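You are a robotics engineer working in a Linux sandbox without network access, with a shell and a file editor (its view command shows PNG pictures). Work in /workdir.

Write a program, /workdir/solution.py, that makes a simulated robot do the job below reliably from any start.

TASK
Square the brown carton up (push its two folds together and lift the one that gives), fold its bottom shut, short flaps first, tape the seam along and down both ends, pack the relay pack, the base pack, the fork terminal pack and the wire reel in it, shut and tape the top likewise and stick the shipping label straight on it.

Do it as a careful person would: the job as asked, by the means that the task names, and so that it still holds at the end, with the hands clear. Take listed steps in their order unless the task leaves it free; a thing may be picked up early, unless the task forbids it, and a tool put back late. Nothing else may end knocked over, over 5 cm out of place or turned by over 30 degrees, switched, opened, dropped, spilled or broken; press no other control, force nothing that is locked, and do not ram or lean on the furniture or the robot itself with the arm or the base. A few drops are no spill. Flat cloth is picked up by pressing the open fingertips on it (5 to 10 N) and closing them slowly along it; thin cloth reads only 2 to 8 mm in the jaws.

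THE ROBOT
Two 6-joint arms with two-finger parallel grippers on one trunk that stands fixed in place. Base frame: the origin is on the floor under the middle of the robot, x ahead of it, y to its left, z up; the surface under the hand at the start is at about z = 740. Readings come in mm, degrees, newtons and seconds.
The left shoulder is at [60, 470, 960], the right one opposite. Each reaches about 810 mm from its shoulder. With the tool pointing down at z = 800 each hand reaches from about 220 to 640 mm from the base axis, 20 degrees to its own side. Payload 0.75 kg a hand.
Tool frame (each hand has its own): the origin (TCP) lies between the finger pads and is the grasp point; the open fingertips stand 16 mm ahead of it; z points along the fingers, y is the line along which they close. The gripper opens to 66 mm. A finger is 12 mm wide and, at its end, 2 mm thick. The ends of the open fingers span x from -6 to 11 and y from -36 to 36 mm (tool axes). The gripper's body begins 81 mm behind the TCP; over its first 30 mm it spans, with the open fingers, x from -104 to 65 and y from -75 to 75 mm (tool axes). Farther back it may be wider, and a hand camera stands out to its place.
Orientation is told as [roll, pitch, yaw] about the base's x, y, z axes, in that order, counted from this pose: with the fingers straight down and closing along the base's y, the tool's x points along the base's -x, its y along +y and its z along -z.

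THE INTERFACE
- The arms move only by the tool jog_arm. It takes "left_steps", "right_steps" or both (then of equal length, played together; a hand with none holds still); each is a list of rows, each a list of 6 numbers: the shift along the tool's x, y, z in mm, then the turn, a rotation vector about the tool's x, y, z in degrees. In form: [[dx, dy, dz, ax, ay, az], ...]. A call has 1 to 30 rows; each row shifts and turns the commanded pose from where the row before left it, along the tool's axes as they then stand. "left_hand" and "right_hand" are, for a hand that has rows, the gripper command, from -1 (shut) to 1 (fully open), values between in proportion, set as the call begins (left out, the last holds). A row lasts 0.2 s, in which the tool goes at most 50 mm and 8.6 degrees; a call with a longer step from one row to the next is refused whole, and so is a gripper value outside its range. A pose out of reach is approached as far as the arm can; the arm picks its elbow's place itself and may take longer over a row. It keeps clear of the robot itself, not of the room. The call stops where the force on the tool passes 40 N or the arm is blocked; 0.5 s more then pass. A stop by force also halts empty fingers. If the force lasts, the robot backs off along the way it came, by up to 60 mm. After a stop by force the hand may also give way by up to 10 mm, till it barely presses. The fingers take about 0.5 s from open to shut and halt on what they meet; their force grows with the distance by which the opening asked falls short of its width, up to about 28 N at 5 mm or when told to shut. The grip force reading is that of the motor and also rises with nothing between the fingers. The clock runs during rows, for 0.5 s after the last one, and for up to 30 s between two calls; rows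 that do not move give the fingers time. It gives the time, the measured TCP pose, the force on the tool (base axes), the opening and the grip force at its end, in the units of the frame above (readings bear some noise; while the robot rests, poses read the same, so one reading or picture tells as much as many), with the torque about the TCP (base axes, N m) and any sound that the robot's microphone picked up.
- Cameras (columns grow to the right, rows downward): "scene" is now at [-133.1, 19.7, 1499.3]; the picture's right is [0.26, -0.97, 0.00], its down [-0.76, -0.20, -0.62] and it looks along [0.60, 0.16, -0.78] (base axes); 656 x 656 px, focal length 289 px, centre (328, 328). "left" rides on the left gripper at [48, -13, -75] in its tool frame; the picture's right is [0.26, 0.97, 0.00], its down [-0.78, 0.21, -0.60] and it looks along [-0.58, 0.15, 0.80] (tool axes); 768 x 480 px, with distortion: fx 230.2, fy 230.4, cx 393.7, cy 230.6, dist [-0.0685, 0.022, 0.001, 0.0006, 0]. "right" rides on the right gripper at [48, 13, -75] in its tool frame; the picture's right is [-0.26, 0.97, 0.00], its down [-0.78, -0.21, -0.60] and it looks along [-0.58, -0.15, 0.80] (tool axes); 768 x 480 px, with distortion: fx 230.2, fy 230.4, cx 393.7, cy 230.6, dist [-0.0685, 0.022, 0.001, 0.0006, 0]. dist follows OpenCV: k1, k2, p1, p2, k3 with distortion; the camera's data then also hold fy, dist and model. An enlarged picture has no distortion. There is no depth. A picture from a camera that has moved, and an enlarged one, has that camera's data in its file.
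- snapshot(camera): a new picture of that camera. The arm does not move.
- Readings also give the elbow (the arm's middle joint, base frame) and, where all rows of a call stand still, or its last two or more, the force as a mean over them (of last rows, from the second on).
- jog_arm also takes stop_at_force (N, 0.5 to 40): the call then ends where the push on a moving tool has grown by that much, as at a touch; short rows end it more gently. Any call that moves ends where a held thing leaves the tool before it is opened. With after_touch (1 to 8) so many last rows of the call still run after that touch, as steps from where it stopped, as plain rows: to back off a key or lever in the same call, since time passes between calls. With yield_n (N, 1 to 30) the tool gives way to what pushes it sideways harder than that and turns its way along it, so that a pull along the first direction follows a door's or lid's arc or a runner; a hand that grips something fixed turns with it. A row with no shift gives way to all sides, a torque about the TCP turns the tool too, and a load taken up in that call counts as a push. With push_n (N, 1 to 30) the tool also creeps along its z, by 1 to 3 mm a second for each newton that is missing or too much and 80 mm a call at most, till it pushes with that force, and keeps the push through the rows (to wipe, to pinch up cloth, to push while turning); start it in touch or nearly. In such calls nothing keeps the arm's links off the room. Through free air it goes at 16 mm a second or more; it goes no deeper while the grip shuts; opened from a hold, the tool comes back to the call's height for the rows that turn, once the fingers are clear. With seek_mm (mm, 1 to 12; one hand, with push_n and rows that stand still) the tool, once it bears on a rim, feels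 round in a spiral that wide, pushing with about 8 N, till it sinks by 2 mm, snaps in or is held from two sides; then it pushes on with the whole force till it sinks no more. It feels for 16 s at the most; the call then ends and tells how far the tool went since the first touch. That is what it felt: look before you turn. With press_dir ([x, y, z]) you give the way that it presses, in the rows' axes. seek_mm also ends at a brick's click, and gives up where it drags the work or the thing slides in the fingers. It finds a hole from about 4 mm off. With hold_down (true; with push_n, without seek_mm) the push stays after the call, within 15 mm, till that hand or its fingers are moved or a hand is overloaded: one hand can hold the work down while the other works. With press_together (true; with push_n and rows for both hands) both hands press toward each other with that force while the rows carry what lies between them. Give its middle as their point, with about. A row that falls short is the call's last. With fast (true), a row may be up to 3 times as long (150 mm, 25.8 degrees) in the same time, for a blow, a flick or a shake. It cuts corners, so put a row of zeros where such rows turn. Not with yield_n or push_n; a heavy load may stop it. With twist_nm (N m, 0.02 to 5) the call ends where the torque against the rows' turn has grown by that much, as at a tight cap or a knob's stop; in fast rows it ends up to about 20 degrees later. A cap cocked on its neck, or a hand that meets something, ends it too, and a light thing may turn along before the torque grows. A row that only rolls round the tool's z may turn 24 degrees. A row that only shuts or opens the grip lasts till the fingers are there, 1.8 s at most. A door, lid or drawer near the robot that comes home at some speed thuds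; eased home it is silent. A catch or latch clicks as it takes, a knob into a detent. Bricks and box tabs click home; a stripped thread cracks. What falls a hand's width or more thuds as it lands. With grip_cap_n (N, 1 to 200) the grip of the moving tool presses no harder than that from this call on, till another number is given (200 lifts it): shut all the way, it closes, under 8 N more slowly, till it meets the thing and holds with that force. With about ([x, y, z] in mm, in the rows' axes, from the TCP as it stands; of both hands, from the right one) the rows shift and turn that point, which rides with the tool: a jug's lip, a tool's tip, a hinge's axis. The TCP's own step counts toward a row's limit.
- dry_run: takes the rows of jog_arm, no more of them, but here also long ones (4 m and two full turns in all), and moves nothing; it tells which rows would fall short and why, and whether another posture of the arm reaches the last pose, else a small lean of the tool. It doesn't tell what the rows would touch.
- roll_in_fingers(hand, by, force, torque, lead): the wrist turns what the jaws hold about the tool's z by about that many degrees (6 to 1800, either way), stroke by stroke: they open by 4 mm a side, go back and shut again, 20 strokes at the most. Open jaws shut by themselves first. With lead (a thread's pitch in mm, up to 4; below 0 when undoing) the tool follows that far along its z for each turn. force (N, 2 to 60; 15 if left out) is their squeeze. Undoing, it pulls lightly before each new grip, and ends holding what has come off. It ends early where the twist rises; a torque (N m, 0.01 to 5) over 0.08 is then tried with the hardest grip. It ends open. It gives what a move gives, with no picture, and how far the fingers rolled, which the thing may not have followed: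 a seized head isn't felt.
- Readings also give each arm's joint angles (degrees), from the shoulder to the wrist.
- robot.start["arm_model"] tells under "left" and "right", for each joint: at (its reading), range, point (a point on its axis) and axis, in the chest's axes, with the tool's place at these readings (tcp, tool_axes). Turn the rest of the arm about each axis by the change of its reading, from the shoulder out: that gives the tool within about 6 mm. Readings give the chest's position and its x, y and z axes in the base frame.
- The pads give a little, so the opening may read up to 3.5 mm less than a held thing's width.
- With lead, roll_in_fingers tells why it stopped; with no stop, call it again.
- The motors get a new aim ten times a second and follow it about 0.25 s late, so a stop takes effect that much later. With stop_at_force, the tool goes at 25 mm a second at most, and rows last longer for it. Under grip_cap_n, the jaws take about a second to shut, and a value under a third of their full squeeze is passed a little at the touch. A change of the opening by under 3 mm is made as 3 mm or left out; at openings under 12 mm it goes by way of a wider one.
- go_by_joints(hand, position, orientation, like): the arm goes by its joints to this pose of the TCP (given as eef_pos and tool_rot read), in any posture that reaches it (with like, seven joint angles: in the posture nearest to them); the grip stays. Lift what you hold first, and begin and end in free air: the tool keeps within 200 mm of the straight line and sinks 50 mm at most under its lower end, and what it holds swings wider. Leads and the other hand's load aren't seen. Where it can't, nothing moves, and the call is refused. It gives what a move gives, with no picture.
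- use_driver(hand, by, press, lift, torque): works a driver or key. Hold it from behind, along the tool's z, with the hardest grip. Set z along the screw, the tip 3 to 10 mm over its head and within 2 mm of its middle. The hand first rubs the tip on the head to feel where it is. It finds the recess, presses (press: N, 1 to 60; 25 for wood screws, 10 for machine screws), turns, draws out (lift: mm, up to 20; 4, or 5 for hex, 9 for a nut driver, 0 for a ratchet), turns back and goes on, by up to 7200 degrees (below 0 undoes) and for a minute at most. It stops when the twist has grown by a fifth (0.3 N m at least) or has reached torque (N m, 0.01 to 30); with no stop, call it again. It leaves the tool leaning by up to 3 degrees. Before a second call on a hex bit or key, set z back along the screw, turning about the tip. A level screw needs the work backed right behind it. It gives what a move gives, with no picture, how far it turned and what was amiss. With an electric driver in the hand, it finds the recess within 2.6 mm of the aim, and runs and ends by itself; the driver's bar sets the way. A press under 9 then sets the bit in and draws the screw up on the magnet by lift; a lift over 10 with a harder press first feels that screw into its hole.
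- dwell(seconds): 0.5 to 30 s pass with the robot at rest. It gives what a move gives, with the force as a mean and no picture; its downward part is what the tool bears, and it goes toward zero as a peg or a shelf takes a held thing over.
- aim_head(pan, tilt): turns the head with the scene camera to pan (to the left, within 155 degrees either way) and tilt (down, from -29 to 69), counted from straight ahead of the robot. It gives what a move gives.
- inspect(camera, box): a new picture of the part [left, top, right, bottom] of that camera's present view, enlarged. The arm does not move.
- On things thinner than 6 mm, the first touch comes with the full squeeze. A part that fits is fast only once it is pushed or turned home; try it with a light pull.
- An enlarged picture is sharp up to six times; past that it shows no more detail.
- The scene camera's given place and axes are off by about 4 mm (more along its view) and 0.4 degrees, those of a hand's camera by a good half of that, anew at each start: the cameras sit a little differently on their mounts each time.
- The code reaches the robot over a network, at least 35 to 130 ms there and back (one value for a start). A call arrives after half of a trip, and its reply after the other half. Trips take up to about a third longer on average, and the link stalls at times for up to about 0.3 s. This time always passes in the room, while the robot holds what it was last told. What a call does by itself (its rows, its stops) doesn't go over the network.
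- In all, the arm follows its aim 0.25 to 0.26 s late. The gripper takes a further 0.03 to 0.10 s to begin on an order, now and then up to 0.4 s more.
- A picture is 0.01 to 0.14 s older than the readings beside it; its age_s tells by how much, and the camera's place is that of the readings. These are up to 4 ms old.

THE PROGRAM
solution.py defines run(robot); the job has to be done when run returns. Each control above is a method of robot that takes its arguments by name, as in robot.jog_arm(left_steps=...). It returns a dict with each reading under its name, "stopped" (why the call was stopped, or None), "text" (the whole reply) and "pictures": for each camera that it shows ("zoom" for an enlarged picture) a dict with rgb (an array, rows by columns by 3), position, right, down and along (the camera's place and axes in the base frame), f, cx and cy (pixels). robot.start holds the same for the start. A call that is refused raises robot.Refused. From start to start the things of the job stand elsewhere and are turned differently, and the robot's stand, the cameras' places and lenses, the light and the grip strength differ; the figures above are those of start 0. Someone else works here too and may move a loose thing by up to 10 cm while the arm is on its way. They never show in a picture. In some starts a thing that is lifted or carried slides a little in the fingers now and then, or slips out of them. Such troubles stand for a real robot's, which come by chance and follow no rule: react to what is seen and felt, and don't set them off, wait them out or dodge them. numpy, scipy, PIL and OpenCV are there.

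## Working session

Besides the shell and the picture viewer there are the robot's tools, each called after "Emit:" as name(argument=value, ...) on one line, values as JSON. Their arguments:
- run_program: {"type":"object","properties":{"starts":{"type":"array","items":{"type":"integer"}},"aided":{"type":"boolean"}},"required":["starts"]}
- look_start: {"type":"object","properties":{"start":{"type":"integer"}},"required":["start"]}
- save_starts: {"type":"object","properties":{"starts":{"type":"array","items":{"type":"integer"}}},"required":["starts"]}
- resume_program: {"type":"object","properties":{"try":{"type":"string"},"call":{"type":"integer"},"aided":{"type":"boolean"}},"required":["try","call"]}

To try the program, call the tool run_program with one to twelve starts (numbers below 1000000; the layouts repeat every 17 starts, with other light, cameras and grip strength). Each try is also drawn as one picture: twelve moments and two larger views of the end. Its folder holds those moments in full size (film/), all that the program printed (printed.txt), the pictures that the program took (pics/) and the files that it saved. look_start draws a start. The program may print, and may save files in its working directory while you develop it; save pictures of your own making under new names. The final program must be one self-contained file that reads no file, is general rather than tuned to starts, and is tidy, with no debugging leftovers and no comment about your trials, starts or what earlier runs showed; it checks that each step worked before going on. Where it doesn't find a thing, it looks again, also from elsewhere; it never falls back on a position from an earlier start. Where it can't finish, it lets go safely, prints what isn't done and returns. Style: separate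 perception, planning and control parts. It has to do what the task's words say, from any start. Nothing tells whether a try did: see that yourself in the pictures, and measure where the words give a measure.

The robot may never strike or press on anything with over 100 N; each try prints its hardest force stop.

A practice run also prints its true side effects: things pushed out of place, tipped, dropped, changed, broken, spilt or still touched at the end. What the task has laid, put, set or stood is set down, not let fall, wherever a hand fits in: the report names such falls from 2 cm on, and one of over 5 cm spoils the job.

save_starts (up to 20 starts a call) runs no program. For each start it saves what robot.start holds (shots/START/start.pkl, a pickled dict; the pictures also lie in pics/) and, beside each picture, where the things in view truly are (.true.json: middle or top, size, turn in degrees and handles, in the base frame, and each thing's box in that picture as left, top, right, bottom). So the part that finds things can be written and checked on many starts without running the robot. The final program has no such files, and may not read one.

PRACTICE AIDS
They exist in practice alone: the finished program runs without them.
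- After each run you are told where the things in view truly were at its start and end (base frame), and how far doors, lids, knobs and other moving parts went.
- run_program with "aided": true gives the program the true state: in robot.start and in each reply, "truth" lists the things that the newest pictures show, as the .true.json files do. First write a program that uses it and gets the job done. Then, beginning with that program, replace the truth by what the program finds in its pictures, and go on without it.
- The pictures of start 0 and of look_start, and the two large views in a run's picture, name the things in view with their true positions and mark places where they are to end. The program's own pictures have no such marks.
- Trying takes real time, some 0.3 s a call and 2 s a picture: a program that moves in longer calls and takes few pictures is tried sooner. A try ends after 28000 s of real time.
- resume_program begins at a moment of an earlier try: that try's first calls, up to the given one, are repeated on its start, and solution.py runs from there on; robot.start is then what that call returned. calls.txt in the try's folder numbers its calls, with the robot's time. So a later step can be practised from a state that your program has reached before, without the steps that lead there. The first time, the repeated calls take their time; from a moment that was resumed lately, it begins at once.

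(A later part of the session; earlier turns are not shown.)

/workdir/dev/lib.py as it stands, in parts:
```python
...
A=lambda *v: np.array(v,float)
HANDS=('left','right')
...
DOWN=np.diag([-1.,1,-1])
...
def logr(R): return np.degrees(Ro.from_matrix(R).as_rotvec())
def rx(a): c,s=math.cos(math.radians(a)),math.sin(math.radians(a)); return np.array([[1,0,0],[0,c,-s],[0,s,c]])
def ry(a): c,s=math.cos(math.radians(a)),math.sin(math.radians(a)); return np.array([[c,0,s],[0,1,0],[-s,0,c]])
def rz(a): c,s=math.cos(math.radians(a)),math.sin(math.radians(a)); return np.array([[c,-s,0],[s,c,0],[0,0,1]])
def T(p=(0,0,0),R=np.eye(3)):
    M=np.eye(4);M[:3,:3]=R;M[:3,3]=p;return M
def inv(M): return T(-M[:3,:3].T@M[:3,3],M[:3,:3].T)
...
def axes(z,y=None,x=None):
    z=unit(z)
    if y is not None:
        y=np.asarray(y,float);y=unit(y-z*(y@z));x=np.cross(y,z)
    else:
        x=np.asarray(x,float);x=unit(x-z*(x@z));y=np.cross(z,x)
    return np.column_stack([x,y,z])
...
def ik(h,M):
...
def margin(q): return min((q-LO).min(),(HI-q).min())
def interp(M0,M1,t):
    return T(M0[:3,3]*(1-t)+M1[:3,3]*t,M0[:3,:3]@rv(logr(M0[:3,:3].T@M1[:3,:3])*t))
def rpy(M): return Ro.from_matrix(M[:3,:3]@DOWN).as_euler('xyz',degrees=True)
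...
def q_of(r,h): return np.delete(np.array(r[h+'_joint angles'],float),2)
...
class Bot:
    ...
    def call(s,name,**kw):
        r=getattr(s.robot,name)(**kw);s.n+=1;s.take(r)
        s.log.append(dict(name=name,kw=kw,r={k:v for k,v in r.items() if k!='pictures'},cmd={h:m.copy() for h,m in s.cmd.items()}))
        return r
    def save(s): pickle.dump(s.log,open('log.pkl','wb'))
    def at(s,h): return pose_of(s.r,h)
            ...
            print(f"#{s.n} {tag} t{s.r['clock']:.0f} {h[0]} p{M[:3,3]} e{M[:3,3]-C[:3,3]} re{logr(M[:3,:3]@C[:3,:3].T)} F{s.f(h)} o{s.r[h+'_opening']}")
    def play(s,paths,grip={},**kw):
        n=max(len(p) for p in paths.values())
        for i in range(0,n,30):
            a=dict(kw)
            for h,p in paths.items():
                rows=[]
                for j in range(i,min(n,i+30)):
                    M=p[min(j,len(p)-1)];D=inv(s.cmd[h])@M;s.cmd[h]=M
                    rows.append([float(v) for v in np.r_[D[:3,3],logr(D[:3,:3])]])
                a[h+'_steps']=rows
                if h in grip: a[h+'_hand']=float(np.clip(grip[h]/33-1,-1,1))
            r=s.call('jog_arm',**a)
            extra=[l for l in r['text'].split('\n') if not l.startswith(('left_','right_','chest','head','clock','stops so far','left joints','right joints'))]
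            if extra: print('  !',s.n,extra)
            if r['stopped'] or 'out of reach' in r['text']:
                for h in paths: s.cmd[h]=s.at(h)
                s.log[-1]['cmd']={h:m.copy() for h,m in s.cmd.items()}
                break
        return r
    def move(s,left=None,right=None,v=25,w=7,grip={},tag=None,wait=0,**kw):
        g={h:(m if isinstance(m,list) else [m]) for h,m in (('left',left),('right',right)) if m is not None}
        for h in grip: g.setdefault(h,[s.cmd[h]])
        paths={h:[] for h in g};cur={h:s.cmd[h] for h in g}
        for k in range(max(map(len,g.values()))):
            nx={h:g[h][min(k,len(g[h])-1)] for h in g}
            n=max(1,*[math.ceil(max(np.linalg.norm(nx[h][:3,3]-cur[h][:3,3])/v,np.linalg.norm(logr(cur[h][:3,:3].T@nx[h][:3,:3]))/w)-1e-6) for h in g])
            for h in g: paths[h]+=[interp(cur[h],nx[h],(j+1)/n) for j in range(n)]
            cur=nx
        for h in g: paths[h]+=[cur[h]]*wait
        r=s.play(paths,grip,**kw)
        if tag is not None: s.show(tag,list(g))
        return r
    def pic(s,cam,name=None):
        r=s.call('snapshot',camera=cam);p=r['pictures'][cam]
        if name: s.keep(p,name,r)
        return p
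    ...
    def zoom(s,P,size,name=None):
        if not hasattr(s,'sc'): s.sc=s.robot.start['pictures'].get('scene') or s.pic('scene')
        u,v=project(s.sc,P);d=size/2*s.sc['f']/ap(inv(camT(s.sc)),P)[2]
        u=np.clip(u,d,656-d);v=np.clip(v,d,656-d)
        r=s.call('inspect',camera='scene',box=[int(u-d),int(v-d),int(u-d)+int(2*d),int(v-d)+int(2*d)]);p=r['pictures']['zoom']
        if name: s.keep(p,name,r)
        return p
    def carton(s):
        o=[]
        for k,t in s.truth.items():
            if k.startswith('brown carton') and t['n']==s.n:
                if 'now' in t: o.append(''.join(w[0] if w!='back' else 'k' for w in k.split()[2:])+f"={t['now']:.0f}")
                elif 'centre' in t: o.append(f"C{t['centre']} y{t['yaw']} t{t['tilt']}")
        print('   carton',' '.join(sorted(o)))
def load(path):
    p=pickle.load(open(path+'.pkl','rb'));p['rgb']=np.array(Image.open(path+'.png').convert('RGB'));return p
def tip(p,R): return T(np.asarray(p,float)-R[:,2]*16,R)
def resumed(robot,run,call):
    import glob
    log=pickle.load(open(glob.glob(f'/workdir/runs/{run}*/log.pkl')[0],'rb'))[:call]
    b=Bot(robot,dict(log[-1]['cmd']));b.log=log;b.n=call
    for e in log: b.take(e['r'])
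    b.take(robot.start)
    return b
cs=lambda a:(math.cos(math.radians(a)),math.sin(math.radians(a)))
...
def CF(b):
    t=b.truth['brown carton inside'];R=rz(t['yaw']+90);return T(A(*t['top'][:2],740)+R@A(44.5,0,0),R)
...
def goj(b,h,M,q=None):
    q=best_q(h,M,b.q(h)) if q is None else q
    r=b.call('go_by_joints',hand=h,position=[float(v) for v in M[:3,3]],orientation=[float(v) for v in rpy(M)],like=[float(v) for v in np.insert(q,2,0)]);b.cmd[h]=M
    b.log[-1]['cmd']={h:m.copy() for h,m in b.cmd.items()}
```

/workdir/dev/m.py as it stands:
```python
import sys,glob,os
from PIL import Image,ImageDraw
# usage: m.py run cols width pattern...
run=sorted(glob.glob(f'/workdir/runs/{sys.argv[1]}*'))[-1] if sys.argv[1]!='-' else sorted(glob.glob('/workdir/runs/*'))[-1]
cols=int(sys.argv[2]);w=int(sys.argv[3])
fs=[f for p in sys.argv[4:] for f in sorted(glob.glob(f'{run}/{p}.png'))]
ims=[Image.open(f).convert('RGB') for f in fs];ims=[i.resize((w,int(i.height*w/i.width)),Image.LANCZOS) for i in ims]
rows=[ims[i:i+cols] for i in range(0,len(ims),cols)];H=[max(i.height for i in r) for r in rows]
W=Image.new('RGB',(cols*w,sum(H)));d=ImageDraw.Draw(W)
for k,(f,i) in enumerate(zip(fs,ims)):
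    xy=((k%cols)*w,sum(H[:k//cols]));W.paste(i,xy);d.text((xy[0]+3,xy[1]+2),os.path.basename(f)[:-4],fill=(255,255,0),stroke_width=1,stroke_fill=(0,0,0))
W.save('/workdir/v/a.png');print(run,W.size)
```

View /workdir/v/a.png

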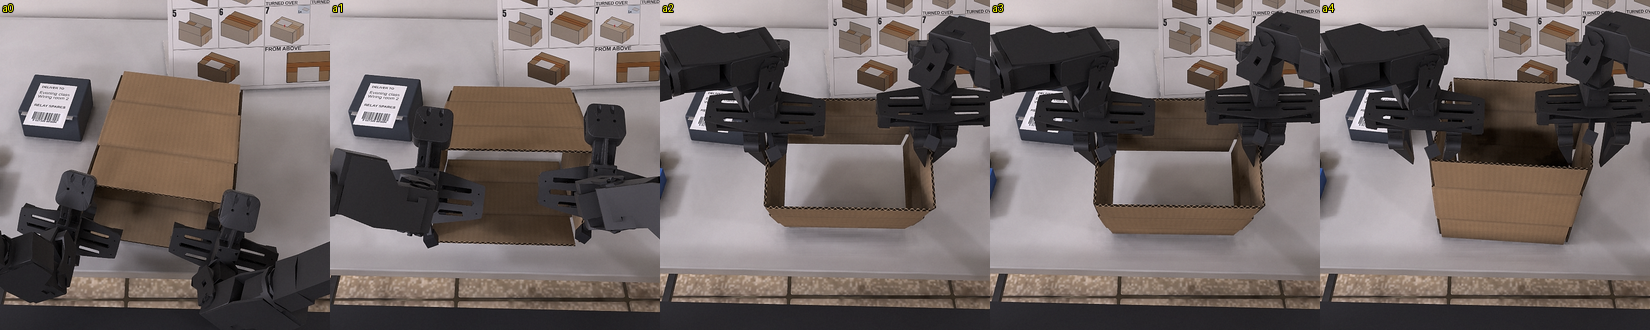

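```bash
cd /workdir && cat >> dev/lib.py <<'EOF'
def SF(b):
    t=b.truth;g=lambda n:A(*t['brown carton '+n]['centre'])
    l,r=g('left wall'),g('right wall');d=l-r
    return T(A(*((l+r)/2)[:2],740),rz(math.degrees(math.atan2(d[1],d[0]))))
def go2(b,L,**kw):
    for h in L[-1]:
        for l in L:
            q=ik(h,l[h])
            if not q or margin(q[0])<1: print('unreach',h,q[:1]);break
    b.move(**{h:[l[h] for l in L] for h in L[-1]},**kw);b.carton()
EOF
cat > solution.py <<'EOF'
import sys; sys.path.insert(0,'/workdir/dev')
from lib import *
def run(robot):
    b=resumed(robot,'009',34)
    try:
        C=CF(b);K=C@T((0,-13,77))
        def two(K,back,tilt,lean=0):
            return {h:K@T((-100,s*111,0),rx(lean)@ry(tilt-90)@DOWN)@T((0,0,-back)) for h,s in (('left',1),('right',-1))}
        go=lambda L,**kw:go2(b,L,**kw)
        for h in HANDS: goj(b,h,T((0,0,150))@b.at(h))
        for h in HANDS: M=two(T((0,0,120))@K,60,40,10)[h];goj(b,h,M,ik(h,M)[0])
        go([two(T((0,0,10))@K,50,25,10)],grip={'left':45,'right':45},v=12)
        go([two(K,0,25,10)],v=8);b.move(grip={'left':0,'right':0},wait=3)
        go([two(T((410,-20,870),ry(25)),0,25,5),two(T((370,-30,905),ry(60)),0,25),two(T((350,-30,890),ry(90)),0,25)],v=10,w=5)
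        go([two(T((350,-30,862),ry(90)),0,25)],v=6,tag='down')
        b.move(grip={'left':40,'right':40},wait=3);go([two(T((350,-30,862),ry(90)),60,10)]);b.zoom(A(370,-30,880),450,'a0');b.carton()
        S=SF(b);print(S[:3,3],rpy(T(R=S[:3,:3]@DOWN)))
        def sh(a,r,tilt):
            return {h:S@tip((s*(110-r*cs(a)[1]),0,172+r*cs(a)[0]),axes((-s*cs(tilt)[0],0,-cs(tilt)[1]),x=(0,0,-1))) for h,s in (('left',1),('right',-1))}
        go([sh(-20,120,45),sh(-35,55,40)],grip={'left':0,'right':0})
        go([sh(a,45,40+a*.1) for a in range(0,91,15)],v=8,tag='90');b.zoom(A(370,-30,880),450,'a1')
        go([sh(a,45,50) for a in (105,120)],v=6,tag='120')
        go([sh(a,45,55) for a in (135,150)],v=6,tag='150');b.zoom(A(370,-30,880),450,'a2')
        go([sh(a,45,50) for a in (110,60,0)]+[sh(-45,120,45)],v=12);b.zoom(A(370,-30,880),450,'a3');b.carton()
    finally: b.save()
EOF
```

```text
(no output)
```

Emit:
resume_program(try="009_start10", call=34, aided=true)

```text
start 10: the program ran to its end; ended at 136 s after 21 calls; force stops 1, the hardest at 43 N; side effects: spares carton left bottom is still touched; spares carton front top is still touched; picture: runs/022_start10/film.png
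truly, at the start (base frame, mm): brown carton middle [475.0, -16.0, 742.0], turned -96.0 degrees; relay pack middle [403.0, 147.0, 759.0], turned -83.0 degrees; brown carton inside top [430.0, -11.0, 818.0], turned -96.0 degrees; base pack middle [348.0, 294.0, 757.0], turned -166.0 degrees; fork terminal pack middle [436.0, 254.0, 755.0], turned -13.0 degrees; wire reel middle [490.0, 353.0, 758.0], turned 61.0 degrees; shipping label middle [575.0, 216.0, 815.0], turned -96.0 degrees; brown carton front bottom flap middle [386.0, -6.0, 742.0], turned to 0.0 degrees (shut 90.0, open 0.0); brown carton left bottom flap middle [394.0, 28.0, 748.0], turned to 0.0 degrees (shut 90.0, open 0.0); brown carton back bottom flap middle [371.0, -156.0, 751.0], turned to 0.0 degrees (shut 90.0, open 0.0); brown carton left wall middle [479.0, 19.0, 748.0], turned to 2.0 degrees (shut 90.0, open 0.0); brown carton back wall middle [459.0, -165.0, 751.0], turned to 178.0 degrees (shut 90.0, open 0.0); label feeder middle [601.0, 214.0, 777.0], turned -96.0 degrees; brown carton left top flap middle [563.0, 10.0, 748.0], turned to 0.0 degrees (shut 90.0, open 0.0); brown carton front top flap middle [563.0, -25.0, 742.0], turned to 0.0 degrees (shut 90.0, open 0.0); brown carton back top flap middle [547.0, -174.0, 751.0], turned to 0.0 degrees (shut 90.0, open 0.0)
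truly, at the end (base frame, mm): brown carton middle [240.0, 73.0, 860.0], turned -175.0 degrees; relay pack middle [410.0, 329.0, 759.0], turned -91.0 degrees; base pack middle [322.0, 367.0, 757.0], turned -130.0 degrees; fork terminal pack middle [440.0, 387.0, 755.0], turned -1.0 degrees; wire reel middle [490.0, 353.0, 758.0], turned 61.0 degrees; shipping label middle [576.0, 217.0, 815.0], turned -96.0 degrees; brown carton left bottom flap middle [348.0, 146.0, 950.0], turned to -3.5 degrees (shut 90.0, open 0.0); brown carton left wall middle [351.0, 64.0, 929.0], turned to 85.8 degrees (shut 90.0, open 0.0); brown carton back bottom flap middle [234.0, 121.0, 1031.0], turned to 0.5 degrees (shut 90.0, open 0.0); brown carton front bottom flap middle [234.0, 159.0, 883.0], turned to 1.1 degrees (shut 90.0, open 0.0); brown carton back wall middle [240.0, 35.0, 1009.0], turned to 94.2 degrees (shut 90.0, open 0.0); brown carton left top flap middle [358.0, -18.0, 908.0], turned to -1.3 degrees (shut 90.0, open 0.0); brown carton back top flap middle [247.0, -51.0, 988.0], turned to -0.7 degrees (shut 90.0, open 0.0); brown carton right bottom flap middle [124.0, 127.0, 961.0], turned to 1.3 degrees (shut 90.0, open 0.0); brown carton front top flap middle [247.0, -13.0, 839.0], turned to 1.4 degrees (shut 90.0, open 0.0); brown carton right wall middle [129.0, 44.0, 940.0], turned to 85.8 degrees (shut 90.0, open 0.0)
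truly, parts that move: brown carton front bottom flap turns from 90 (shut) to 0 (open) degrees: 0 at the start, 0 to 2.6 on the way, 1.1 at the end; brown carton left bottom flap turns from 90 (shut) to 0 (open) degrees: 0 at the start, -8.1 to 2.8 on the way, -3.5 at the end; brown carton back bottom flap turns from 90 (shut) to 0 (open) degrees: 0 at the start, 0 to 0.5 on the way, 0.5 at the end; brown carton left wall turns from 90 (shut) to 0 (open) degrees: 2 at the start, 2 to 135 on the way, 85.8 at the end; brown carton back wall turns from 90 (shut) to 0 (open) degrees: 178 at the start, 45 to 178 on the way, 94.2 at the end; brown carton left top flap turns from 90 (shut) to 0 (open) degrees: 0 at the start, -2.2 to 10.5 on the way, -1.3 at the end; brown carton front top flap turns from 90 (shut) to 0 (open) degrees: 0 at the start, 0 to 5.8 on the way, 1.4 at the end; brown carton back top flap turns from 90 (shut) to 0 (open) degrees: 0 at the start, -6.1 to 0 on the way, -0.7 at the end
   carton C[449.0, 17.0, 742.0] y-98.0 t0 fbf=1 kbf=0 ktf=-1 kw=100 lbf=-0 ltf=1 lw=80 rbf=-0 rtf=-0 rw=80
   carton C[449.0, 17.0, 742.0] y-98.0 t0 fbf=1 kbf=0 ktf=-1 kw=100 lbf=-0 ltf=1 lw=80 rbf=-0 rtf=-0 rw=80
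   carton C[272.0, -34.0, 877.0] y-89.0 t89 fbf=1 kbf=0 kw=90 lbf=3 ltf=1 lw=90 rbf=-2 rtf=-0 rw=90
#43 down t117 l p[345.8  73.8 972.9] e[-4.2 -7.2 10.9] re[-1.7  0.1  0. ] F[  9.  -11.5  20.5] o2.5
#43 down t117 r p[ 351.2 -144.6  965.4] e[ 1.2 -3.6  3.4] re[-0.6  0.6 -0.5] F[ 6.5  2.9 16.5] o2.3
   carton C[275.0, -40.0, 866.0] y-89.0 t90 fbf=1 kbf=0 kw=90 lbf=-2 ltf=1 lw=90 rbf=2 rtf=-0 rw=90
  ! 44 ["left hand out of reach, approached as far as the arm can: row 1 (row 1: the arm can't take that pose from this posture; short by 0.0 mm and 3.0 degrees)"]
   carton C[275.0, -38.0, 866.0] y-89.0 t90 fbf=1 kbf=0 kw=91 lbf=-2 ltf=1 lw=89 rbf=1 rtf=-0 rw=89
   carton C[275.0, -38.0, 866.0] y-89.0 t90 fbf=1 kbf=0 kw=91 lbf=-2 ltf=1 lw=89 rbf=1 rtf=-0 rw=89
[352. -37. 740.] [ 0.   0.  91.5]
   carton C[268.0, 37.0, 830.0] y-157.0 t38 fbf=1 kbf=0 ktf=-1 kw=115 lbf=-8 ltf=-1 lw=65 rbf=1 rtf=1
#49 90 t128 l p[370.4  63.1 906.7] e[ 20.4  24.6 -17.4] re[-0.2 -0.5  1.9] F[-3.6 14.7  5.9] o2.8
#49 90 t128 r p[ 357.5 -114.4  937.1] e[ 3.5 -1.9 13. ] re[ 1.6 -0.8 -0.6] F[-5.6 -9.6 13.4] o0.0
   carton C[282.0, -55.0, 799.0] y-162.0 t23 fbf=1 ftf=6 kbf=0 ktf=-1 kw=110 lbf=-8 ltf=-1 lw=70 rw=70
#51 120 t130 l p[372.9  66.2 887.4] e[ 23.1  21.9 -14.4] re[-0.6 -1.1  2.2] F[2.3 8.2 7. ] o2.8
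#51 120 t130 r p[ 359.2 -108.9  933.4] e[ 5.   9.4 31.6] re[ 3.6 -2.  -0.1] F[-1.4 -2.8 27.1] o0.0
   carton C[288.0, -60.0, 791.0] y-163.0 t20 fbf=1 ftf=6 kbf=0 ktf=-1 kw=112 lbf=-7 ltf=-2 lw=68 rw=68
#52 150 t131 l p[364.   69.7 875. ] e[ 14.6  10.1 -11.1] re[-1.3 -1.5  0.9] F[ 3.7 -0.2  5.2] o3.5
#52 150 t131 r p[ 349.2 -101.   930.2] e[-5.4 32.6 44.1] re[ 6.  -2.4  1.2] F[ 1.  11.1 33.4] o0.0
   carton C[288.0, -60.0, 788.0] y-163.0 t21 fbf=3 ftf=5 kbf=0 ktf=-1 kw=117 lbf=-8 ltf=-2 lw=63 rtf=1 rw=63
   carton C[240.0, 73.0, 860.0] y-175.0 t15 fbf=1 ftf=1 kbf=0 ktf=-1 kw=94 lbf=-4 ltf=-1 lw=86 rbf=1
   carton C[240.0, 73.0, 860.0] y-175.0 t15 fbf=1 ftf=1 kbf=0 ktf=-1 kw=94 lbf=-4 ltf=-1 lw=86 rbf=1
```

```bash
cd /workdir && python dev/m.py - 4 400 'a?'
```

```text
/workdir/runs/022_start10 (1600, 400)
```

View /workdir/v/a.png

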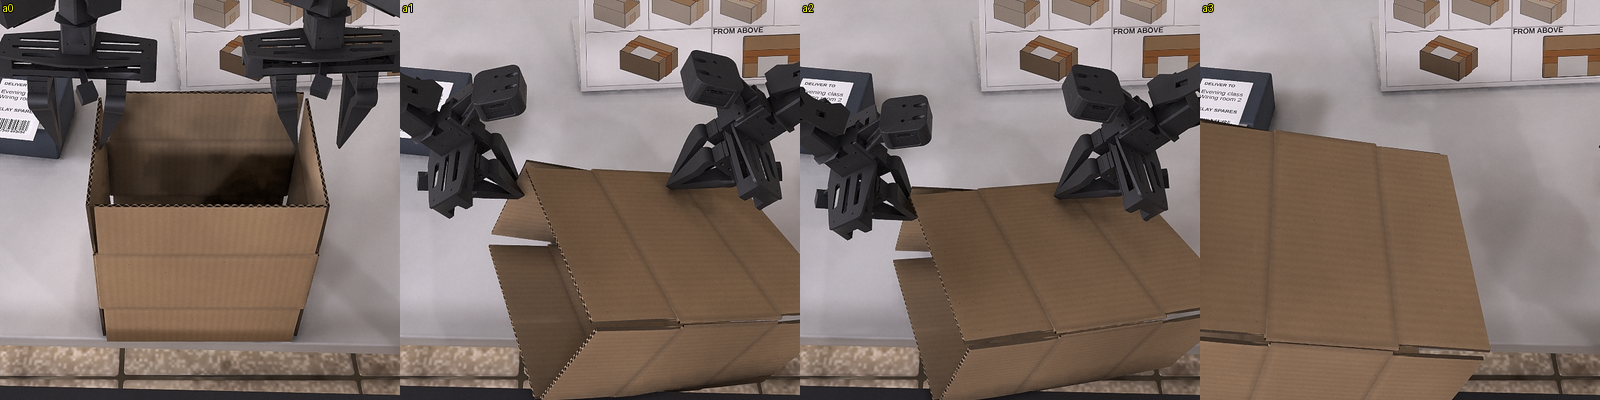

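```bash
cd /workdir && python - <<'EOF'
import sys; sys.path.insert(0,'dev')
from lib import *
L=pickle.load(open('runs/022_start10/log.pkl','rb'))
for i in range(38,48):
    e=L[i]
    if 'left_eef_pos' in e['r']:
        print(i+1,e['name'],ik('left',e['cmd']['left'])[:1],q_of(e['r'],'left'),e['cmd']['left'][:3,3],e['r']['left_eef_pos'])
print(L[43]['r']['text'][:900]);print(L[43]['kw'])
EOF
```

```text
39 jog_arm [array([ 77. ,  28.1, 124.3, -93.2,  60.3, 138.4])] [ 76.5  28.1 124.5 -92.8  59.8 138.1] [316.2 131.9 847.8] [317.8, 135.3, 844.8]
40 jog_arm [array([  69.8,   35. ,  119.7, -101.2,   57.5,  141.6])] [  70.2   35.3  120.5 -100.9   57.3  141.4] [361.5 128.5 817. ] [356.9, 132.6, 811.2]
41 jog_arm [array([  69.8,   35. ,  119.7, -101.2,   57.5,  141.6])] [  70.1   35.4  120.1 -100.5   57.3  141.4] [361.5 128.5 817. ] [358.2, 132.3, 811.8]
42 jog_arm [array([ 46.1,  40.7,  45. ,  19. , 111.1,  50.4])] [ 47.   40.6  47.1  19.  110.   50.4] [350.  81. 990.] [342.6, 78.1, 981.0]
43 jog_arm [array([ 46.1,  40.5,  50.8,  18.5, 105.9,  48.5])] [ 46.5  40.   49.6  19.9 106.2  49. ] [350.  81. 962.] [345.8, 73.8, 972.9]
44 jog_arm [array([ 46.5,  40. ,  49.6,  19.8, 106.2,  49.1])] [ 46.5  39.9  49.7  19.8 106.1  49. ] [346.   73.9 973. ] [346.0, 73.9, 973.0]
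45 jog_arm [array([ 49.3,  33.8,  48.2,   7.8, 104.4,  50.8])] [47.8 32.6 55.7  8.1 98.9 48.7] [ 360.4   81.  1021.1] [366.4, 91.0, 993.3]
48 jog_arm [array([ 35.2,   6.1, 115.3,  63.2,  43.5, -95.9])] [  33.2    6.8  117.    67.7   43.1 -102.8] [347.9 116.7 967.3] [356.1, 125.2, 960.2]
clock: 118.7
left_eef_pos: [346.0, 73.9, 973.0]
left_tool_rot: [-1.9, 25.0, -0.8]
left_wrist_force: [3.6, -4.2, 1.7]
left_mean force: [1.02, -1.03, 0.24]
left_moment: [-0.04, 0.08, -0.02]
left_opening: 39.6
left_grasp_force: 0.1
left_joint angles: [46.5, 39.9, 0.0, 49.7, 19.8, 106.1, 49.0]
left_elbow: [224.0, 296.9, 1152.0]
left hand out of reach, approached as far as the arm can: row 1 (row 1: the arm can't take that pose from this posture; short by 0.0 mm and 3.0 degrees)
right_eef_pos: [351.5, -141.9, 957.8]
right_tool_rot: [-0.6, 25.4, -0.9]
right_wrist_force: [1.1, 0.6, 3.2]
right_mean force: [2.51, 1.05, 6.42]
right_moment: [-0.06, 0.11, -0.08]
right_opening: 40.5
right_grasp_force: 0.0
right_joint angles: [41.1, 30.8, 0.0, 68.7, 16.5, 100.1, 41.9]
right_elbow: [213.9, -336.2, 1186.9]
left joints allow a turn about the tool's z of: [220.0, -120.0]
right joints allow a turn about th
{'left_steps': [[0.0, 0.0, 0.0, 0.0, 0.0, 0.0], [0.0, 0.0, 0.0, 0.0, 0.0, 0.0], [0.0, 0.0, 0.0, 0.0, 0.0, 0.0], [0.0, 0.0, 0.0, 0.0, 0.0, 0.0]], 'left_hand': 0.21212121212121215, 'right_steps': [[0.0, 0.0, 0.0, 0.0, 0.0, 0.0], [0.0, 0.0, 0.0, 0.0, 0.0, 0.0], [0.0, 0.0, 0.0, 0.0, 0.0, 0.0], [0.0, 0.0, 0.0, 0.0, 0.0, 0.0]], 'right_hand': 0.21212121212121215}
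```

```bash
cd /workdir && python - <<'EOF'
s=open('dev/lib.py').read()
old=s[s.index("    def play("):s.index("    def move(")]
new='''    def play(s,paths,grip={},**kw):
        import re
        n=max(len(p) for p in paths.values());i=0;bad=0
        while i<n:
            a=dict(kw)
            for h,p in paths.items():
                rows=[]
                for j in range(i,min(n,i+30)):
                    M=p[min(j,len(p)-1)];D=inv(s.cmd[h])@M;s.cmd[h]=M
                    rows.append([float(v) for v in np.r_[D[:3,3],logr(D[:3,:3])]])
                a[h+'_steps']=rows
                if h in grip: a[h+'_hand']=float(np.clip(grip[h]/33-1,-1,1))
            r=s.call('jog_arm',**a)
            extra=[l for l in r['text'].split('\\n') if not l.startswith(('left_','right_','chest','head','clock','stops so far','left joints','right joints'))]
            if extra: print('  !',s.n,extra)
            m=re.search(r'(left|right) hand out of reach.*?row (\\d+)',r['text'])
            if r['stopped']:
                for h in paths: s.cmd[h]=s.at(h)
                s.log[-1]['cmd']={h:m.copy() for h,m in s.cmd.items()}
                break
            if m:
                i+=int(m[2]);bad+=1
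                for h,p in paths.items(): s.cmd[h]=p[min(i-1,len(p)-1)]
                h=m[1]
                try: goj(s,h,s.cmd[h])
                except Exception as e: print('goj',e);goj(s,h,s.at(h));break
                if bad>2: break
            else: i+=30
        return r
'''
open('dev/lib.py','w').write(s.replace(old,new))
EOF
cat > solution.py <<'EOF'
import sys; sys.path.insert(0,'/workdir/dev')
from lib import *
def run(robot):
    b=resumed(robot,'022',43)
    try:
        def two(K,back,tilt,lean=0):
            return {h:K@T((-100,s*111,0),rx(lean)@ry(tilt-90)@DOWN)@T((0,0,-back)) for h,s in (('left',1),('right',-1))}
        go=lambda L,**kw:go2(b,L,**kw)
        b.move(grip={'left':40,'right':40},wait=3,tag='open');go([two(T((350,-30,862),ry(90)),85,5)],tag='up');b.zoom(A(370,-30,880),450,'a0');b.carton()
        S=SF(b);print(S[:3,3],rpy(T(R=S[:3,:3]@DOWN)))
        def sh(a,r,tilt):
            return {h:S@tip((s*(110-r*cs(a)[1]),0,172+r*cs(a)[0]),axes((-s*cs(tilt)[0],0,-cs(tilt)[1]),x=(0,0,-1))) for h,s in (('left',1),('right',-1))}
        go([sh(-20,140,45),sh(-35,55,40)],grip={'left':0,'right':0},tag='pre')
        go([sh(a,45,40+a*.1) for a in range(0,91,15)],v=8,tag='90');b.zoom(A(370,-30,880),450,'a1')
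        go([sh(a,45,50) for a in (105,120)],v=6,tag='120')
        go([sh(a,45,55) for a in (135,150)],v=6,tag='150');b.zoom(A(370,-30,880),450,'a2')
        go([sh(a,45,50) for a in (110,60,0)]+[sh(-45,120,45)],v=12);b.zoom(A(370,-30,880),450,'a3');b.carton()
    finally: b.save()
EOF
```

```text
(no output)
```

Emit:
resume_program(try="022_start10", call=43, aided=true)

```text
start 10: the program ran to its end; ended at 139 s after 14 calls; force stops 1, the hardest at 43 N; side effects: none; picture: runs/023_start10/film.png
truly, at the start (base frame, mm): brown carton middle [475.0, -16.0, 742.0], turned -96.0 degrees; relay pack middle [403.0, 147.0, 759.0], turned -83.0 degrees; brown carton inside top [430.0, -11.0, 818.0], turned -96.0 degrees; base pack middle [348.0, 294.0, 757.0], turned -166.0 degrees; fork terminal pack middle [436.0, 254.0, 755.0], turned -13.0 degrees; wire reel middle [490.0, 353.0, 758.0], turned 61.0 degrees; shipping label middle [575.0, 216.0, 815.0], turned -96.0 degrees; brown carton front bottom flap middle [386.0, -6.0, 742.0], turned to 0.0 degrees (shut 90.0, open 0.0); brown carton left bottom flap middle [394.0, 28.0, 748.0], turned to 0.0 degrees (shut 90.0, open 0.0); brown carton back bottom flap middle [371.0, -156.0, 751.0], turned to 0.0 degrees (shut 90.0, open 0.0); brown carton left wall middle [479.0, 19.0, 748.0], turned to 2.0 degrees (shut 90.0, open 0.0); brown carton back wall middle [459.0, -165.0, 751.0], turned to 178.0 degrees (shut 90.0, open 0.0); label feeder middle [601.0, 214.0, 777.0], turned -96.0 degrees; brown carton left top flap middle [563.0, 10.0, 748.0], turned to 0.0 degrees (shut 90.0, open 0.0); brown carton front top flap middle [563.0, -25.0, 742.0], turned to 0.0 degrees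 (shut 90.0, open 0.0); brown carton back top flap middle [547.0, -174.0, 751.0], turned to 0.0 degrees (shut 90.0, open 0.0)
truly, at the end (base frame, mm): brown carton middle [275.0, -36.0, 866.0], turned -88.0 degrees; relay pack middle [410.0, 329.0, 759.0], turned -91.0 degrees; brown carton inside top [352.0, -34.0, 911.0], turned -88.0 degrees; base pack middle [322.0, 367.0, 757.0], turned -130.0 degrees; fork terminal pack middle [440.0, 387.0, 755.0], turned -1.0 degrees; wire reel middle [490.0, 353.0, 758.0], turned 61.0 degrees; shipping label middle [576.0, 217.0, 815.0], turned -96.0 degrees; brown carton left bottom flap middle [348.0, 39.0, 924.0], turned to 74.1 degrees (shut 90.0, open 0.0); brown carton right bottom flap middle [355.0, -112.0, 924.0], turned to 73.2 degrees (shut 90.0, open 0.0); brown carton left wall middle [348.0, 75.0, 866.0], turned to 88.0 degrees (shut 90.0, open 0.0); brown carton right wall middle [356.0, -148.0, 866.0], turned to 88.0 degrees (shut 90.0, open 0.0); brown carton front bottom flap middle [276.0, -36.0, 955.0], turned to 1.0 degrees (shut 90.0, open 0.0); brown carton back bottom flap middle [428.0, -37.0, 955.0], turned to 0.5 degrees (shut 90.0, open 0.0); brown carton left top flap middle [348.0, 74.0, 782.0], turned to 1.3 degrees (shut 90.0, open 0.0); brown carton right top flap middle [355.0, -148.0, 782.0], turned to -0.1 degrees (shut 90.0, open 0.0); brown carton back wall middle [429.0, -37.0, 866.0], turned to 92.0 degrees (shut 90.0, open 0.0)
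truly, parts that move: brown carton front bottom flap turns from 90 (shut) to 0 (open) degrees: 0 at the start, 0 to 1.3 on the way, 1 at the end; brown carton left bottom flap turns from 90 (shut) to 0 (open) degrees: 0 at the start, -1.7 to 132.8 on the way, 74.1 at the end; brown carton back bottom flap turns from 90 (shut) to 0 (open) degrees: 0 at the start, 0 to 0.5 on the way, 0.5 at the end; brown carton left wall turns from 90 (shut) to 0 (open) degrees: 2 at the start, 2 to 135 on the way, 88 at the end; brown carton back wall turns from 90 (shut) to 0 (open) degrees: 178 at the start, 45 to 178 on the way, 92 at the end; brown carton left top flap turns from 90 (shut) to 0 (open) degrees: 0 at the start, 0 to 10.5 on the way, 1.3 at the end; brown carton front top flap turns from 90 (shut) to 0 (open) degrees: 0 at the start, 0 to 0 on the way, 0 at the end; brown carton back top flap turns from 90 (shut) to 0 (open) degrees: 0 at the start, -6.1 to 0 on the way, -0.7 at the end
  ! 44 ["left hand out of reach, approached as far as the arm can: row 1 (row 1: the arm can't take that pose from this posture; short by 0.0 mm and 3.0 degrees)"]
#46 open t121 l p[347.4  79.7 957.1] e[-2.6 -1.3 -4.9] re[ 0.5  0.4 -0.1] F[ 1.7 -2.3  3.7] o39.6
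#46 open t121 r p[ 351.4 -142.   957.4] e[ 1.4 -1.  -4.6] re[-0.6  0.5 -0.6] F[1.3 0.  3.5] o40.5
#47 up t122 l p[ 357.3   81.9 1024.8] e[ -0.1   0.9 -21.9] re[2.1 2.1 0.2] F[ 0.9  0.5 -5.4] o39.6
#47 up t122 r p[ 357.1 -142.9 1028.2] e[ -0.3  -1.9 -18.5] re[-1.6  2.2  0.1] F[ 1.  -0.4 -4.5] o40.5
   carton C[275.0, -38.0, 866.0] y-89.0 t90 fbf=1 kbf=0 kw=91 lbf=-2 ltf=1 lw=89 rbf=1 rtf=-0 rw=89
   carton C[275.0, -38.0, 866.0] y-89.0 t90 fbf=1 kbf=0 kw=91 lbf=-2 ltf=1 lw=89 rbf=1 rtf=-0 rw=89
[352. -37. 740.] [ 0.   0.  91.5]
#50 pre t127 l p[348.9 117.5 964. ] e[ 1.   0.8 -3.3] re[ 0.6  0.1 -0.4] F[ 0.6 -1.   5.2] o0.0
#50 pre t127 r p[ 355.8 -192.6  964.2] e[-0.3 -1.9 -3.1] re[-0.7  0.5 -0. ] F[1.3 0.  3.2] o0.0
   carton C[275.0, -38.0, 866.0] y-89.0 t90 fbf=1 kbf=0 kw=91 lbf=-2 ltf=1 lw=89 rbf=1 rtf=-0 rw=89
#51 90 t131 l p[348.6  40.1 920.9] e[-1.4  1.6 -3.2] re[0.1 0.5 0.1] F[-4.7  4.8  3.5] o0.0
#51 90 t131 r p[ 352.3 -112.3  923.6] e[-1.7  0.2 -0.5] re[ 0.3  0.2 -0.1] F[-3.2 -1.7  4.6] o0.0
   carton C[277.0, -37.0, 866.0] y-88.0 t90 fbf=1 kbf=0 kw=92 lbf=110 ltf=1 lw=88 rbf=105 rtf=-0 rw=88
#53 120 t132 l p[349.1  41.1 903.4] e[-0.7 -3.2  1.6] re[-0.3 -0.2  0.1] F[ 0.9 -2.9  8. ] o0.0
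#53 120 t132 r p[ 352.  -112.8  903.8] e[-2.2  5.5  2. ] re[0.3 0.1 0.1] F[0.5 3.1 8. ] o0.0
   carton C[277.0, -37.0, 866.0] y-88.0 t90 fbf=1 kbf=0 kw=92 lbf=130 ltf=1 lw=88 rbf=128 rtf=-0 rw=88
#54 150 t134 l p[345.7  41.9 901.7] e[ -3.7 -17.7  15.6] re[-2.5 -0.5 -0.3] F[  7.6 -16.5  14.2] o0.0
#54 150 t134 r p[ 349.3 -112.5  902.5] e[-5.3 21.1 16.4] re[ 2.7 -0.5  0.5] F[ 2.9 14.5 16.9] o0.0
   carton C[274.0, -37.0, 866.0] y-88.0 t90 fbf=1 kbf=0 kw=91 lbf=133 ltf=1 lw=89 rbf=131 rtf=-0 rw=89
   carton C[275.0, -36.0, 866.0] y-88.0 t90 fbf=1 kbf=0 kw=92 lbf=74 ltf=1 lw=88 rbf=73 rtf=-0 rw=88
   carton C[275.0, -36.0, 866.0] y-88.0 t90 fbf=1 kbf=0 kw=92 lbf=74 ltf=1 lw=88 rbf=73 rtf=-0 rw=88
```

```bash
cd /workdir && python dev/m.py - 4 400 'a?'
```

```text
/workdir/runs/023_start10 (1600, 400)
```

View /workdir/v/a.png

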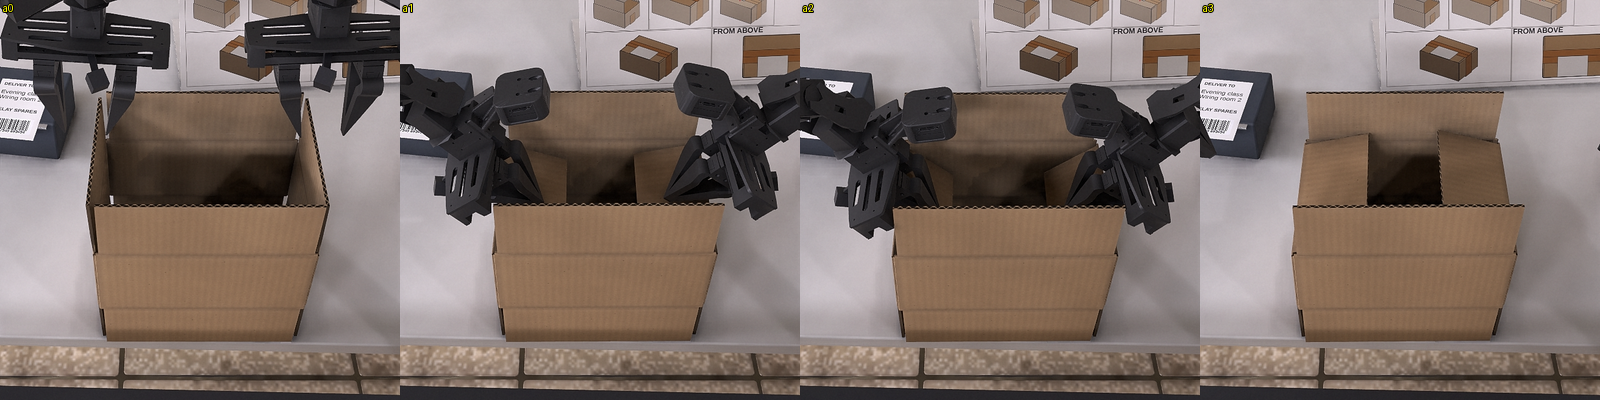

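```bash
cd /workdir && cat > solution.py <<'EOF'
import sys; sys.path.insert(0,'/workdir/dev')
from lib import *
def run(robot):
    b=resumed(robot,'023',57)
    try:
        go=lambda L,**kw:go2(b,L,**kw)
        S=SF(b)
        def pin(S,up):
            return {'left':S@T((50,-76,236+up),axes((-.5,0,-.86),x=(1,0,0))),'right':S@T((-50,76,236+up),axes((.1,0,-1),x=(-1,0,0)))}
        go([{h:T((0,0,60))@b.cmd[h] for h in HANDS},pin(S,60),pin(S,0)],grip={'left':45,'right':45},v=15,tag='pin')
        b.move(grip={'left':0,'right':0},wait=3,tag='shut')
        S1=T((385,-50,740),rz(155))
        go([pin(S,35)]+[pin(interp(S,S1,t),35) for t in np.linspace(0,1,8)[1:]]+[pin(S1,3)],v=10,w=5,tag='yaw')
        b.move(grip={'left':40,'right':40},wait=3);go([pin(S1,70)]);b.zoom(A(385,-50,880),450,'a0');S=SF(b)
        RR=axes((0,-.7,-.7),x=(0,0,-1));RL=axes((-.7,0,-.7),x=(0,0,-1))
        def lg(a,r,R,s,x): return S@tip((x,s*(76-r*cs(a)[1]),182+r*cs(a)[0]),R)
        go([{'right':lg(-30,130,RR,1,-30),'left':T((0,0,0))@lg(-30,130,RL,-1,55)}],grip={'right':30,'left':30})
        go([{'right':lg(a,55,RR,1,-30)} for a in (-35,0,20,40,60,75,90)],v=10,tag='front');b.zoom(A(385,-50,880),450,'a1')
        go([{'left':S@tip((55,y,z),RL)} for y,z in ((-125,235),(-90,237),(-65,232),(-45,218),(-28,202),(0,198),(0,170))],v=8,tag='back');b.zoom(A(385,-50,880),450,'a2')
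        go([{'right':lg(60,120,RR,1,-30)@T((0,0,-60))}]);b.zoom(A(385,-50,880),450,'a3');b.carton()
        b.move(right=T((350,-420,1050),DOWN));b.pic('right')
        t=b.truth['red tape gun'];G=T(t['centre'],rz(t['yaw']))
        H0=T((-46,-17,-8),DOWN);H=T((-46,-17,-8),ry(-39)@DOWN)
        b.move(right=[G@T((0,0,90))@H0,G@H0],grip={'right':55},v=15,tag='at')
        b.move(grip={'right':0},wait=6,tag='shut',grip_cap_n=14)
        b.move(right=G@T((0,0,220))@H0,v=10,tag='lift')
        b.move(grip={'right':0},wait=3,tag='shut',grip_cap_n=200);print(b.n)
    finally: b.save()
EOF
```

```text
(no output)
```

Emit:
resume_program(try="023_start10", call=57, aided=true)

```text
start 10: the program ran to its end; ended at 188 s after 20 calls; force stops 1, the hardest at 40 N; side effects: spares carton back bottom is still touched; spares gun is still touched; picture: runs/024_start10/film.png
truly, at the start (base frame, mm): brown carton middle [475.0, -16.0, 742.0], turned -96.0 degrees; relay pack middle [403.0, 147.0, 759.0], turned -83.0 degrees; brown carton inside top [430.0, -11.0, 818.0], turned -96.0 degrees; base pack middle [348.0, 294.0, 757.0], turned -166.0 degrees; fork terminal pack middle [436.0, 254.0, 755.0], turned -13.0 degrees; wire reel middle [490.0, 353.0, 758.0], turned 61.0 degrees; shipping label middle [575.0, 216.0, 815.0], turned -96.0 degrees; brown carton front bottom flap middle [386.0, -6.0, 742.0], turned to 0.0 degrees (shut 90.0, open 0.0); brown carton left bottom flap middle [394.0, 28.0, 748.0], turned to 0.0 degrees (shut 90.0, open 0.0); brown carton back bottom flap middle [371.0, -156.0, 751.0], turned to 0.0 degrees (shut 90.0, open 0.0); brown carton left wall middle [479.0, 19.0, 748.0], turned to 2.0 degrees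 (shut 90.0, open 0.0); brown carton back wall middle [459.0, -165.0, 751.0], turned to 178.0 degrees (shut 90.0, open 0.0); label feeder middle [601.0, 214.0, 777.0], turned -96.0 degrees; brown carton left top flap middle [563.0, 10.0, 748.0], turned to 0.0 degrees (shut 90.0, open 0.0); brown carton front top flap middle [563.0, -25.0, 742.0], turned to 0.0 degrees (shut 90.0, open 0.0); brown carton back top flap middle [547.0, -174.0, 751.0], turned to 0.0 degrees (shut 90.0, open 0.0)
truly, at the end (base frame, mm): brown carton middle [405.0, -96.0, 866.0], turned -15.0 degrees; relay pack middle [410.0, 329.0, 759.0], turned -91.0 degrees; brown carton inside top [425.0, -22.0, 911.0], turned -15.0 degrees; base pack middle [322.0, 367.0, 757.0], turned -130.0 degrees; fork terminal pack middle [440.0, 387.0, 755.0], turned -1.0 degrees; wire reel middle [490.0, 353.0, 758.0], turned 61.0 degrees; shipping label middle [576.0, 217.0, 815.0], turned -96.0 degrees; brown carton back bottom flap middle [451.0, 50.0, 955.0], turned to 1.6 degrees (shut 90.0, open 0.0); brown carton left bottom flap middle [355.0, -4.0, 924.0], turned to 74.0 degrees (shut 90.0, open 0.0); red tape gun middle [466.0, -437.0, 936.0], turned 3.0 degrees; brown carton back wall middle [451.0, 51.0, 866.0], turned to 92.3 degrees (shut 90.0, open 0.0); brown carton left wall middle [320.0, 7.0, 866.0], turned to 87.7 degrees (shut 90.0, open 0.0); brown carton front bottom flap middle [405.0, -95.0, 955.0], turned to 1.4 degrees (shut 90.0, open 0.0); brown carton right bottom flap middle [501.0, -41.0, 924.0], turned to 73.1 degrees (shut 90.0, open 0.0); brown carton back top flap middle [451.0, 51.0, 778.0], turned to -0.4 degrees (shut 90.0, open 0.0); brown carton left top flap middle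 [321.0, 7.0, 782.0], turned to 1.3 degrees (shut 90.0, open 0.0)
truly, parts that move: brown carton front bottom flap turns from 90 (shut) to 0 (open) degrees: 0 at the start, 0 to 1.9 on the way, 1.4 at the end; brown carton left bottom flap turns from 90 (shut) to 0 (open) degrees: 0 at the start, -1.7 to 132.8 on the way, 74 at the end; brown carton back bottom flap turns from 90 (shut) to 0 (open) degrees: 0 at the start, 0 to 3.6 on the way, 1.6 at the end; brown carton left wall turns from 90 (shut) to 0 (open) degrees: 2 at the start, 2 to 90.1 on the way, 87.7 at the end; brown carton back wall turns from 90 (shut) to 0 (open) degrees: 178 at the start, 89.9 to 178 on the way, 92.3 at the end; brown carton left top flap turns from 90 (shut) to 0 (open) degrees: 0 at the start, 0 to 1.3 on the way, 1.3 at the end; brown carton front top flap turns from 90 (shut) to 0 (open) degrees: 0 at the start, -0.2 to 3.1 on the way, 3 at the end; brown carton back top flap turns from 90 (shut) to 0 (open) degrees: 0 at the start, -0.6 to 0 on the way, -0.4 at the end
#58 pin t143 l p[428.2  19.2 971.1] e[ 2.   3.  -4.9] re[0.8 0.6 0.2] F[ 1.5 -1.7  4.3] o44.9
#58 pin t143 r p[277.9 -89.  973.6] e[ 0.1  0.2 -2.4] re[-0.3  0.4 -0.4] F[0.4 1.  3.7] o44.9
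   carton C[275.0, -36.0, 866.0] y-88.0 t90 fbf=1 ftf=1 kbf=0 ktf=-1 kw=92 lbf=74 lw=88 rbf=73 rw=88
#59 shut t145 l p[428.7  19.4 969.5] e[ 2.5  3.2 -6.5] re[0.9 0.6 0.2] F[ 3.1 -2.2  4.6] o2.3
#59 shut t145 r p[277.9 -88.9 972.7] e[ 0.1  0.3 -3.3] re[-0.2  0.3 -0.3] F[1.1 3.  7.2] o2.3
#60 yaw t150 l p[367.2  39.9 972. ] e[-4.6 -0.1 -7. ] re[ 0.7  1.2 -0.1] F[ 0.5 -1.2  3.2] o2.3
#60 yaw t150 r p[ 400.5 -140.4  974.6] e[ 2.3 -0.4 -4.4] re[-0.3  0.  -1.1] F[2.5 0.6 3.2] o2.5
   carton C[349.0, -119.0, 869.0] y-25.0 t89 fbf=2 ftf=1 kbf=0 ktf=-0 kw=92 lbf=74 lw=88 rbf=73 rw=88
   carton C[348.0, -122.0, 866.0] y-25.0 t90 fbf=0 kbf=0 ktf=-0 kw=93 lbf=74 ltf=1 lw=87 rbf=73 rw=87
   carton C[348.0, -122.0, 866.0] y-25.0 t90 fbf=0 ftf=1 kbf=0 ktf=-0 kw=93 lbf=74 lw=87 rbf=73 rw=87
#66 front t162 r p[397.1 -98.6 930.1] e[ 0.1 -2.1 -3.2] re[-0.1  0.4 -0.3] F[ 0.3 -1.5  5.8] o30.6
   carton C[381.0, -76.0, 866.0] y-19.0 t90 fbf=0 ftf=-0 kbf=0 kw=93 lbf=74 lw=87 rbf=73 rtf=-0 rw=87
  ! 68 ['stopped in row 25 (left hand): the force on the tool passed its limit at 40 N (the readings are from after the stop); the commanded pose is now the measured one']
#68 back t168 l p[390.8  51.8 964.4] e[0. 0. 0.] re[0. 0. 0.] F[ 4.6 -7.  -0.6] o33.8
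   carton C[400.0, -95.0, 866.0] y-18.0 t90 fbf=0 ftf=3 kbf=4 kw=92 lbf=74 lw=88 rbf=73 rtf=-0 rw=88
   carton C[405.0, -96.0, 866.0] y-15.0 t90 fbf=2 kbf=2 ktf=-0 kw=92 lbf=74 ltf=1 lw=88 rbf=73 rw=88
   carton C[405.0, -96.0, 866.0] y-15.0 t90 fbf=2 kbf=2 ktf=-0 kw=92 lbf=74 ltf=1 lw=88 rbf=73 rw=88
#74 at t178 r p[ 429.8 -454.1  762. ] e[  2.8 -14.7   1. ] re[ 0.1 -0.4 -2.6] F[1.1 0.4 3.4] o55.4
#75 shut t182 r p[ 429.3 -453.8  761.1] e[  2.3 -14.4   0.1] re[ 0.3 -0.4 -2.8] F[2.2 0.8 3.5] o23.2
#76 lift t187 r p[ 422.4 -456.3  965. ] e[ -4.6 -16.9 -16. ] re[ 0.1  2.4 -2.3] F[ 1.7  0.5 -9.1] o21.9
#77 shut t188 r p[ 422.8 -456.6  965.7] e[ -4.2 -17.2 -15.3] re[ 0.   2.2 -2.3] F[ 3.3  0.2 -8.2] o21.6
77
```

```bash
cd /workdir && python dev/m.py - 4 400 'a?'
```

```text
/workdir/runs/024_start10 (1600, 400)
```

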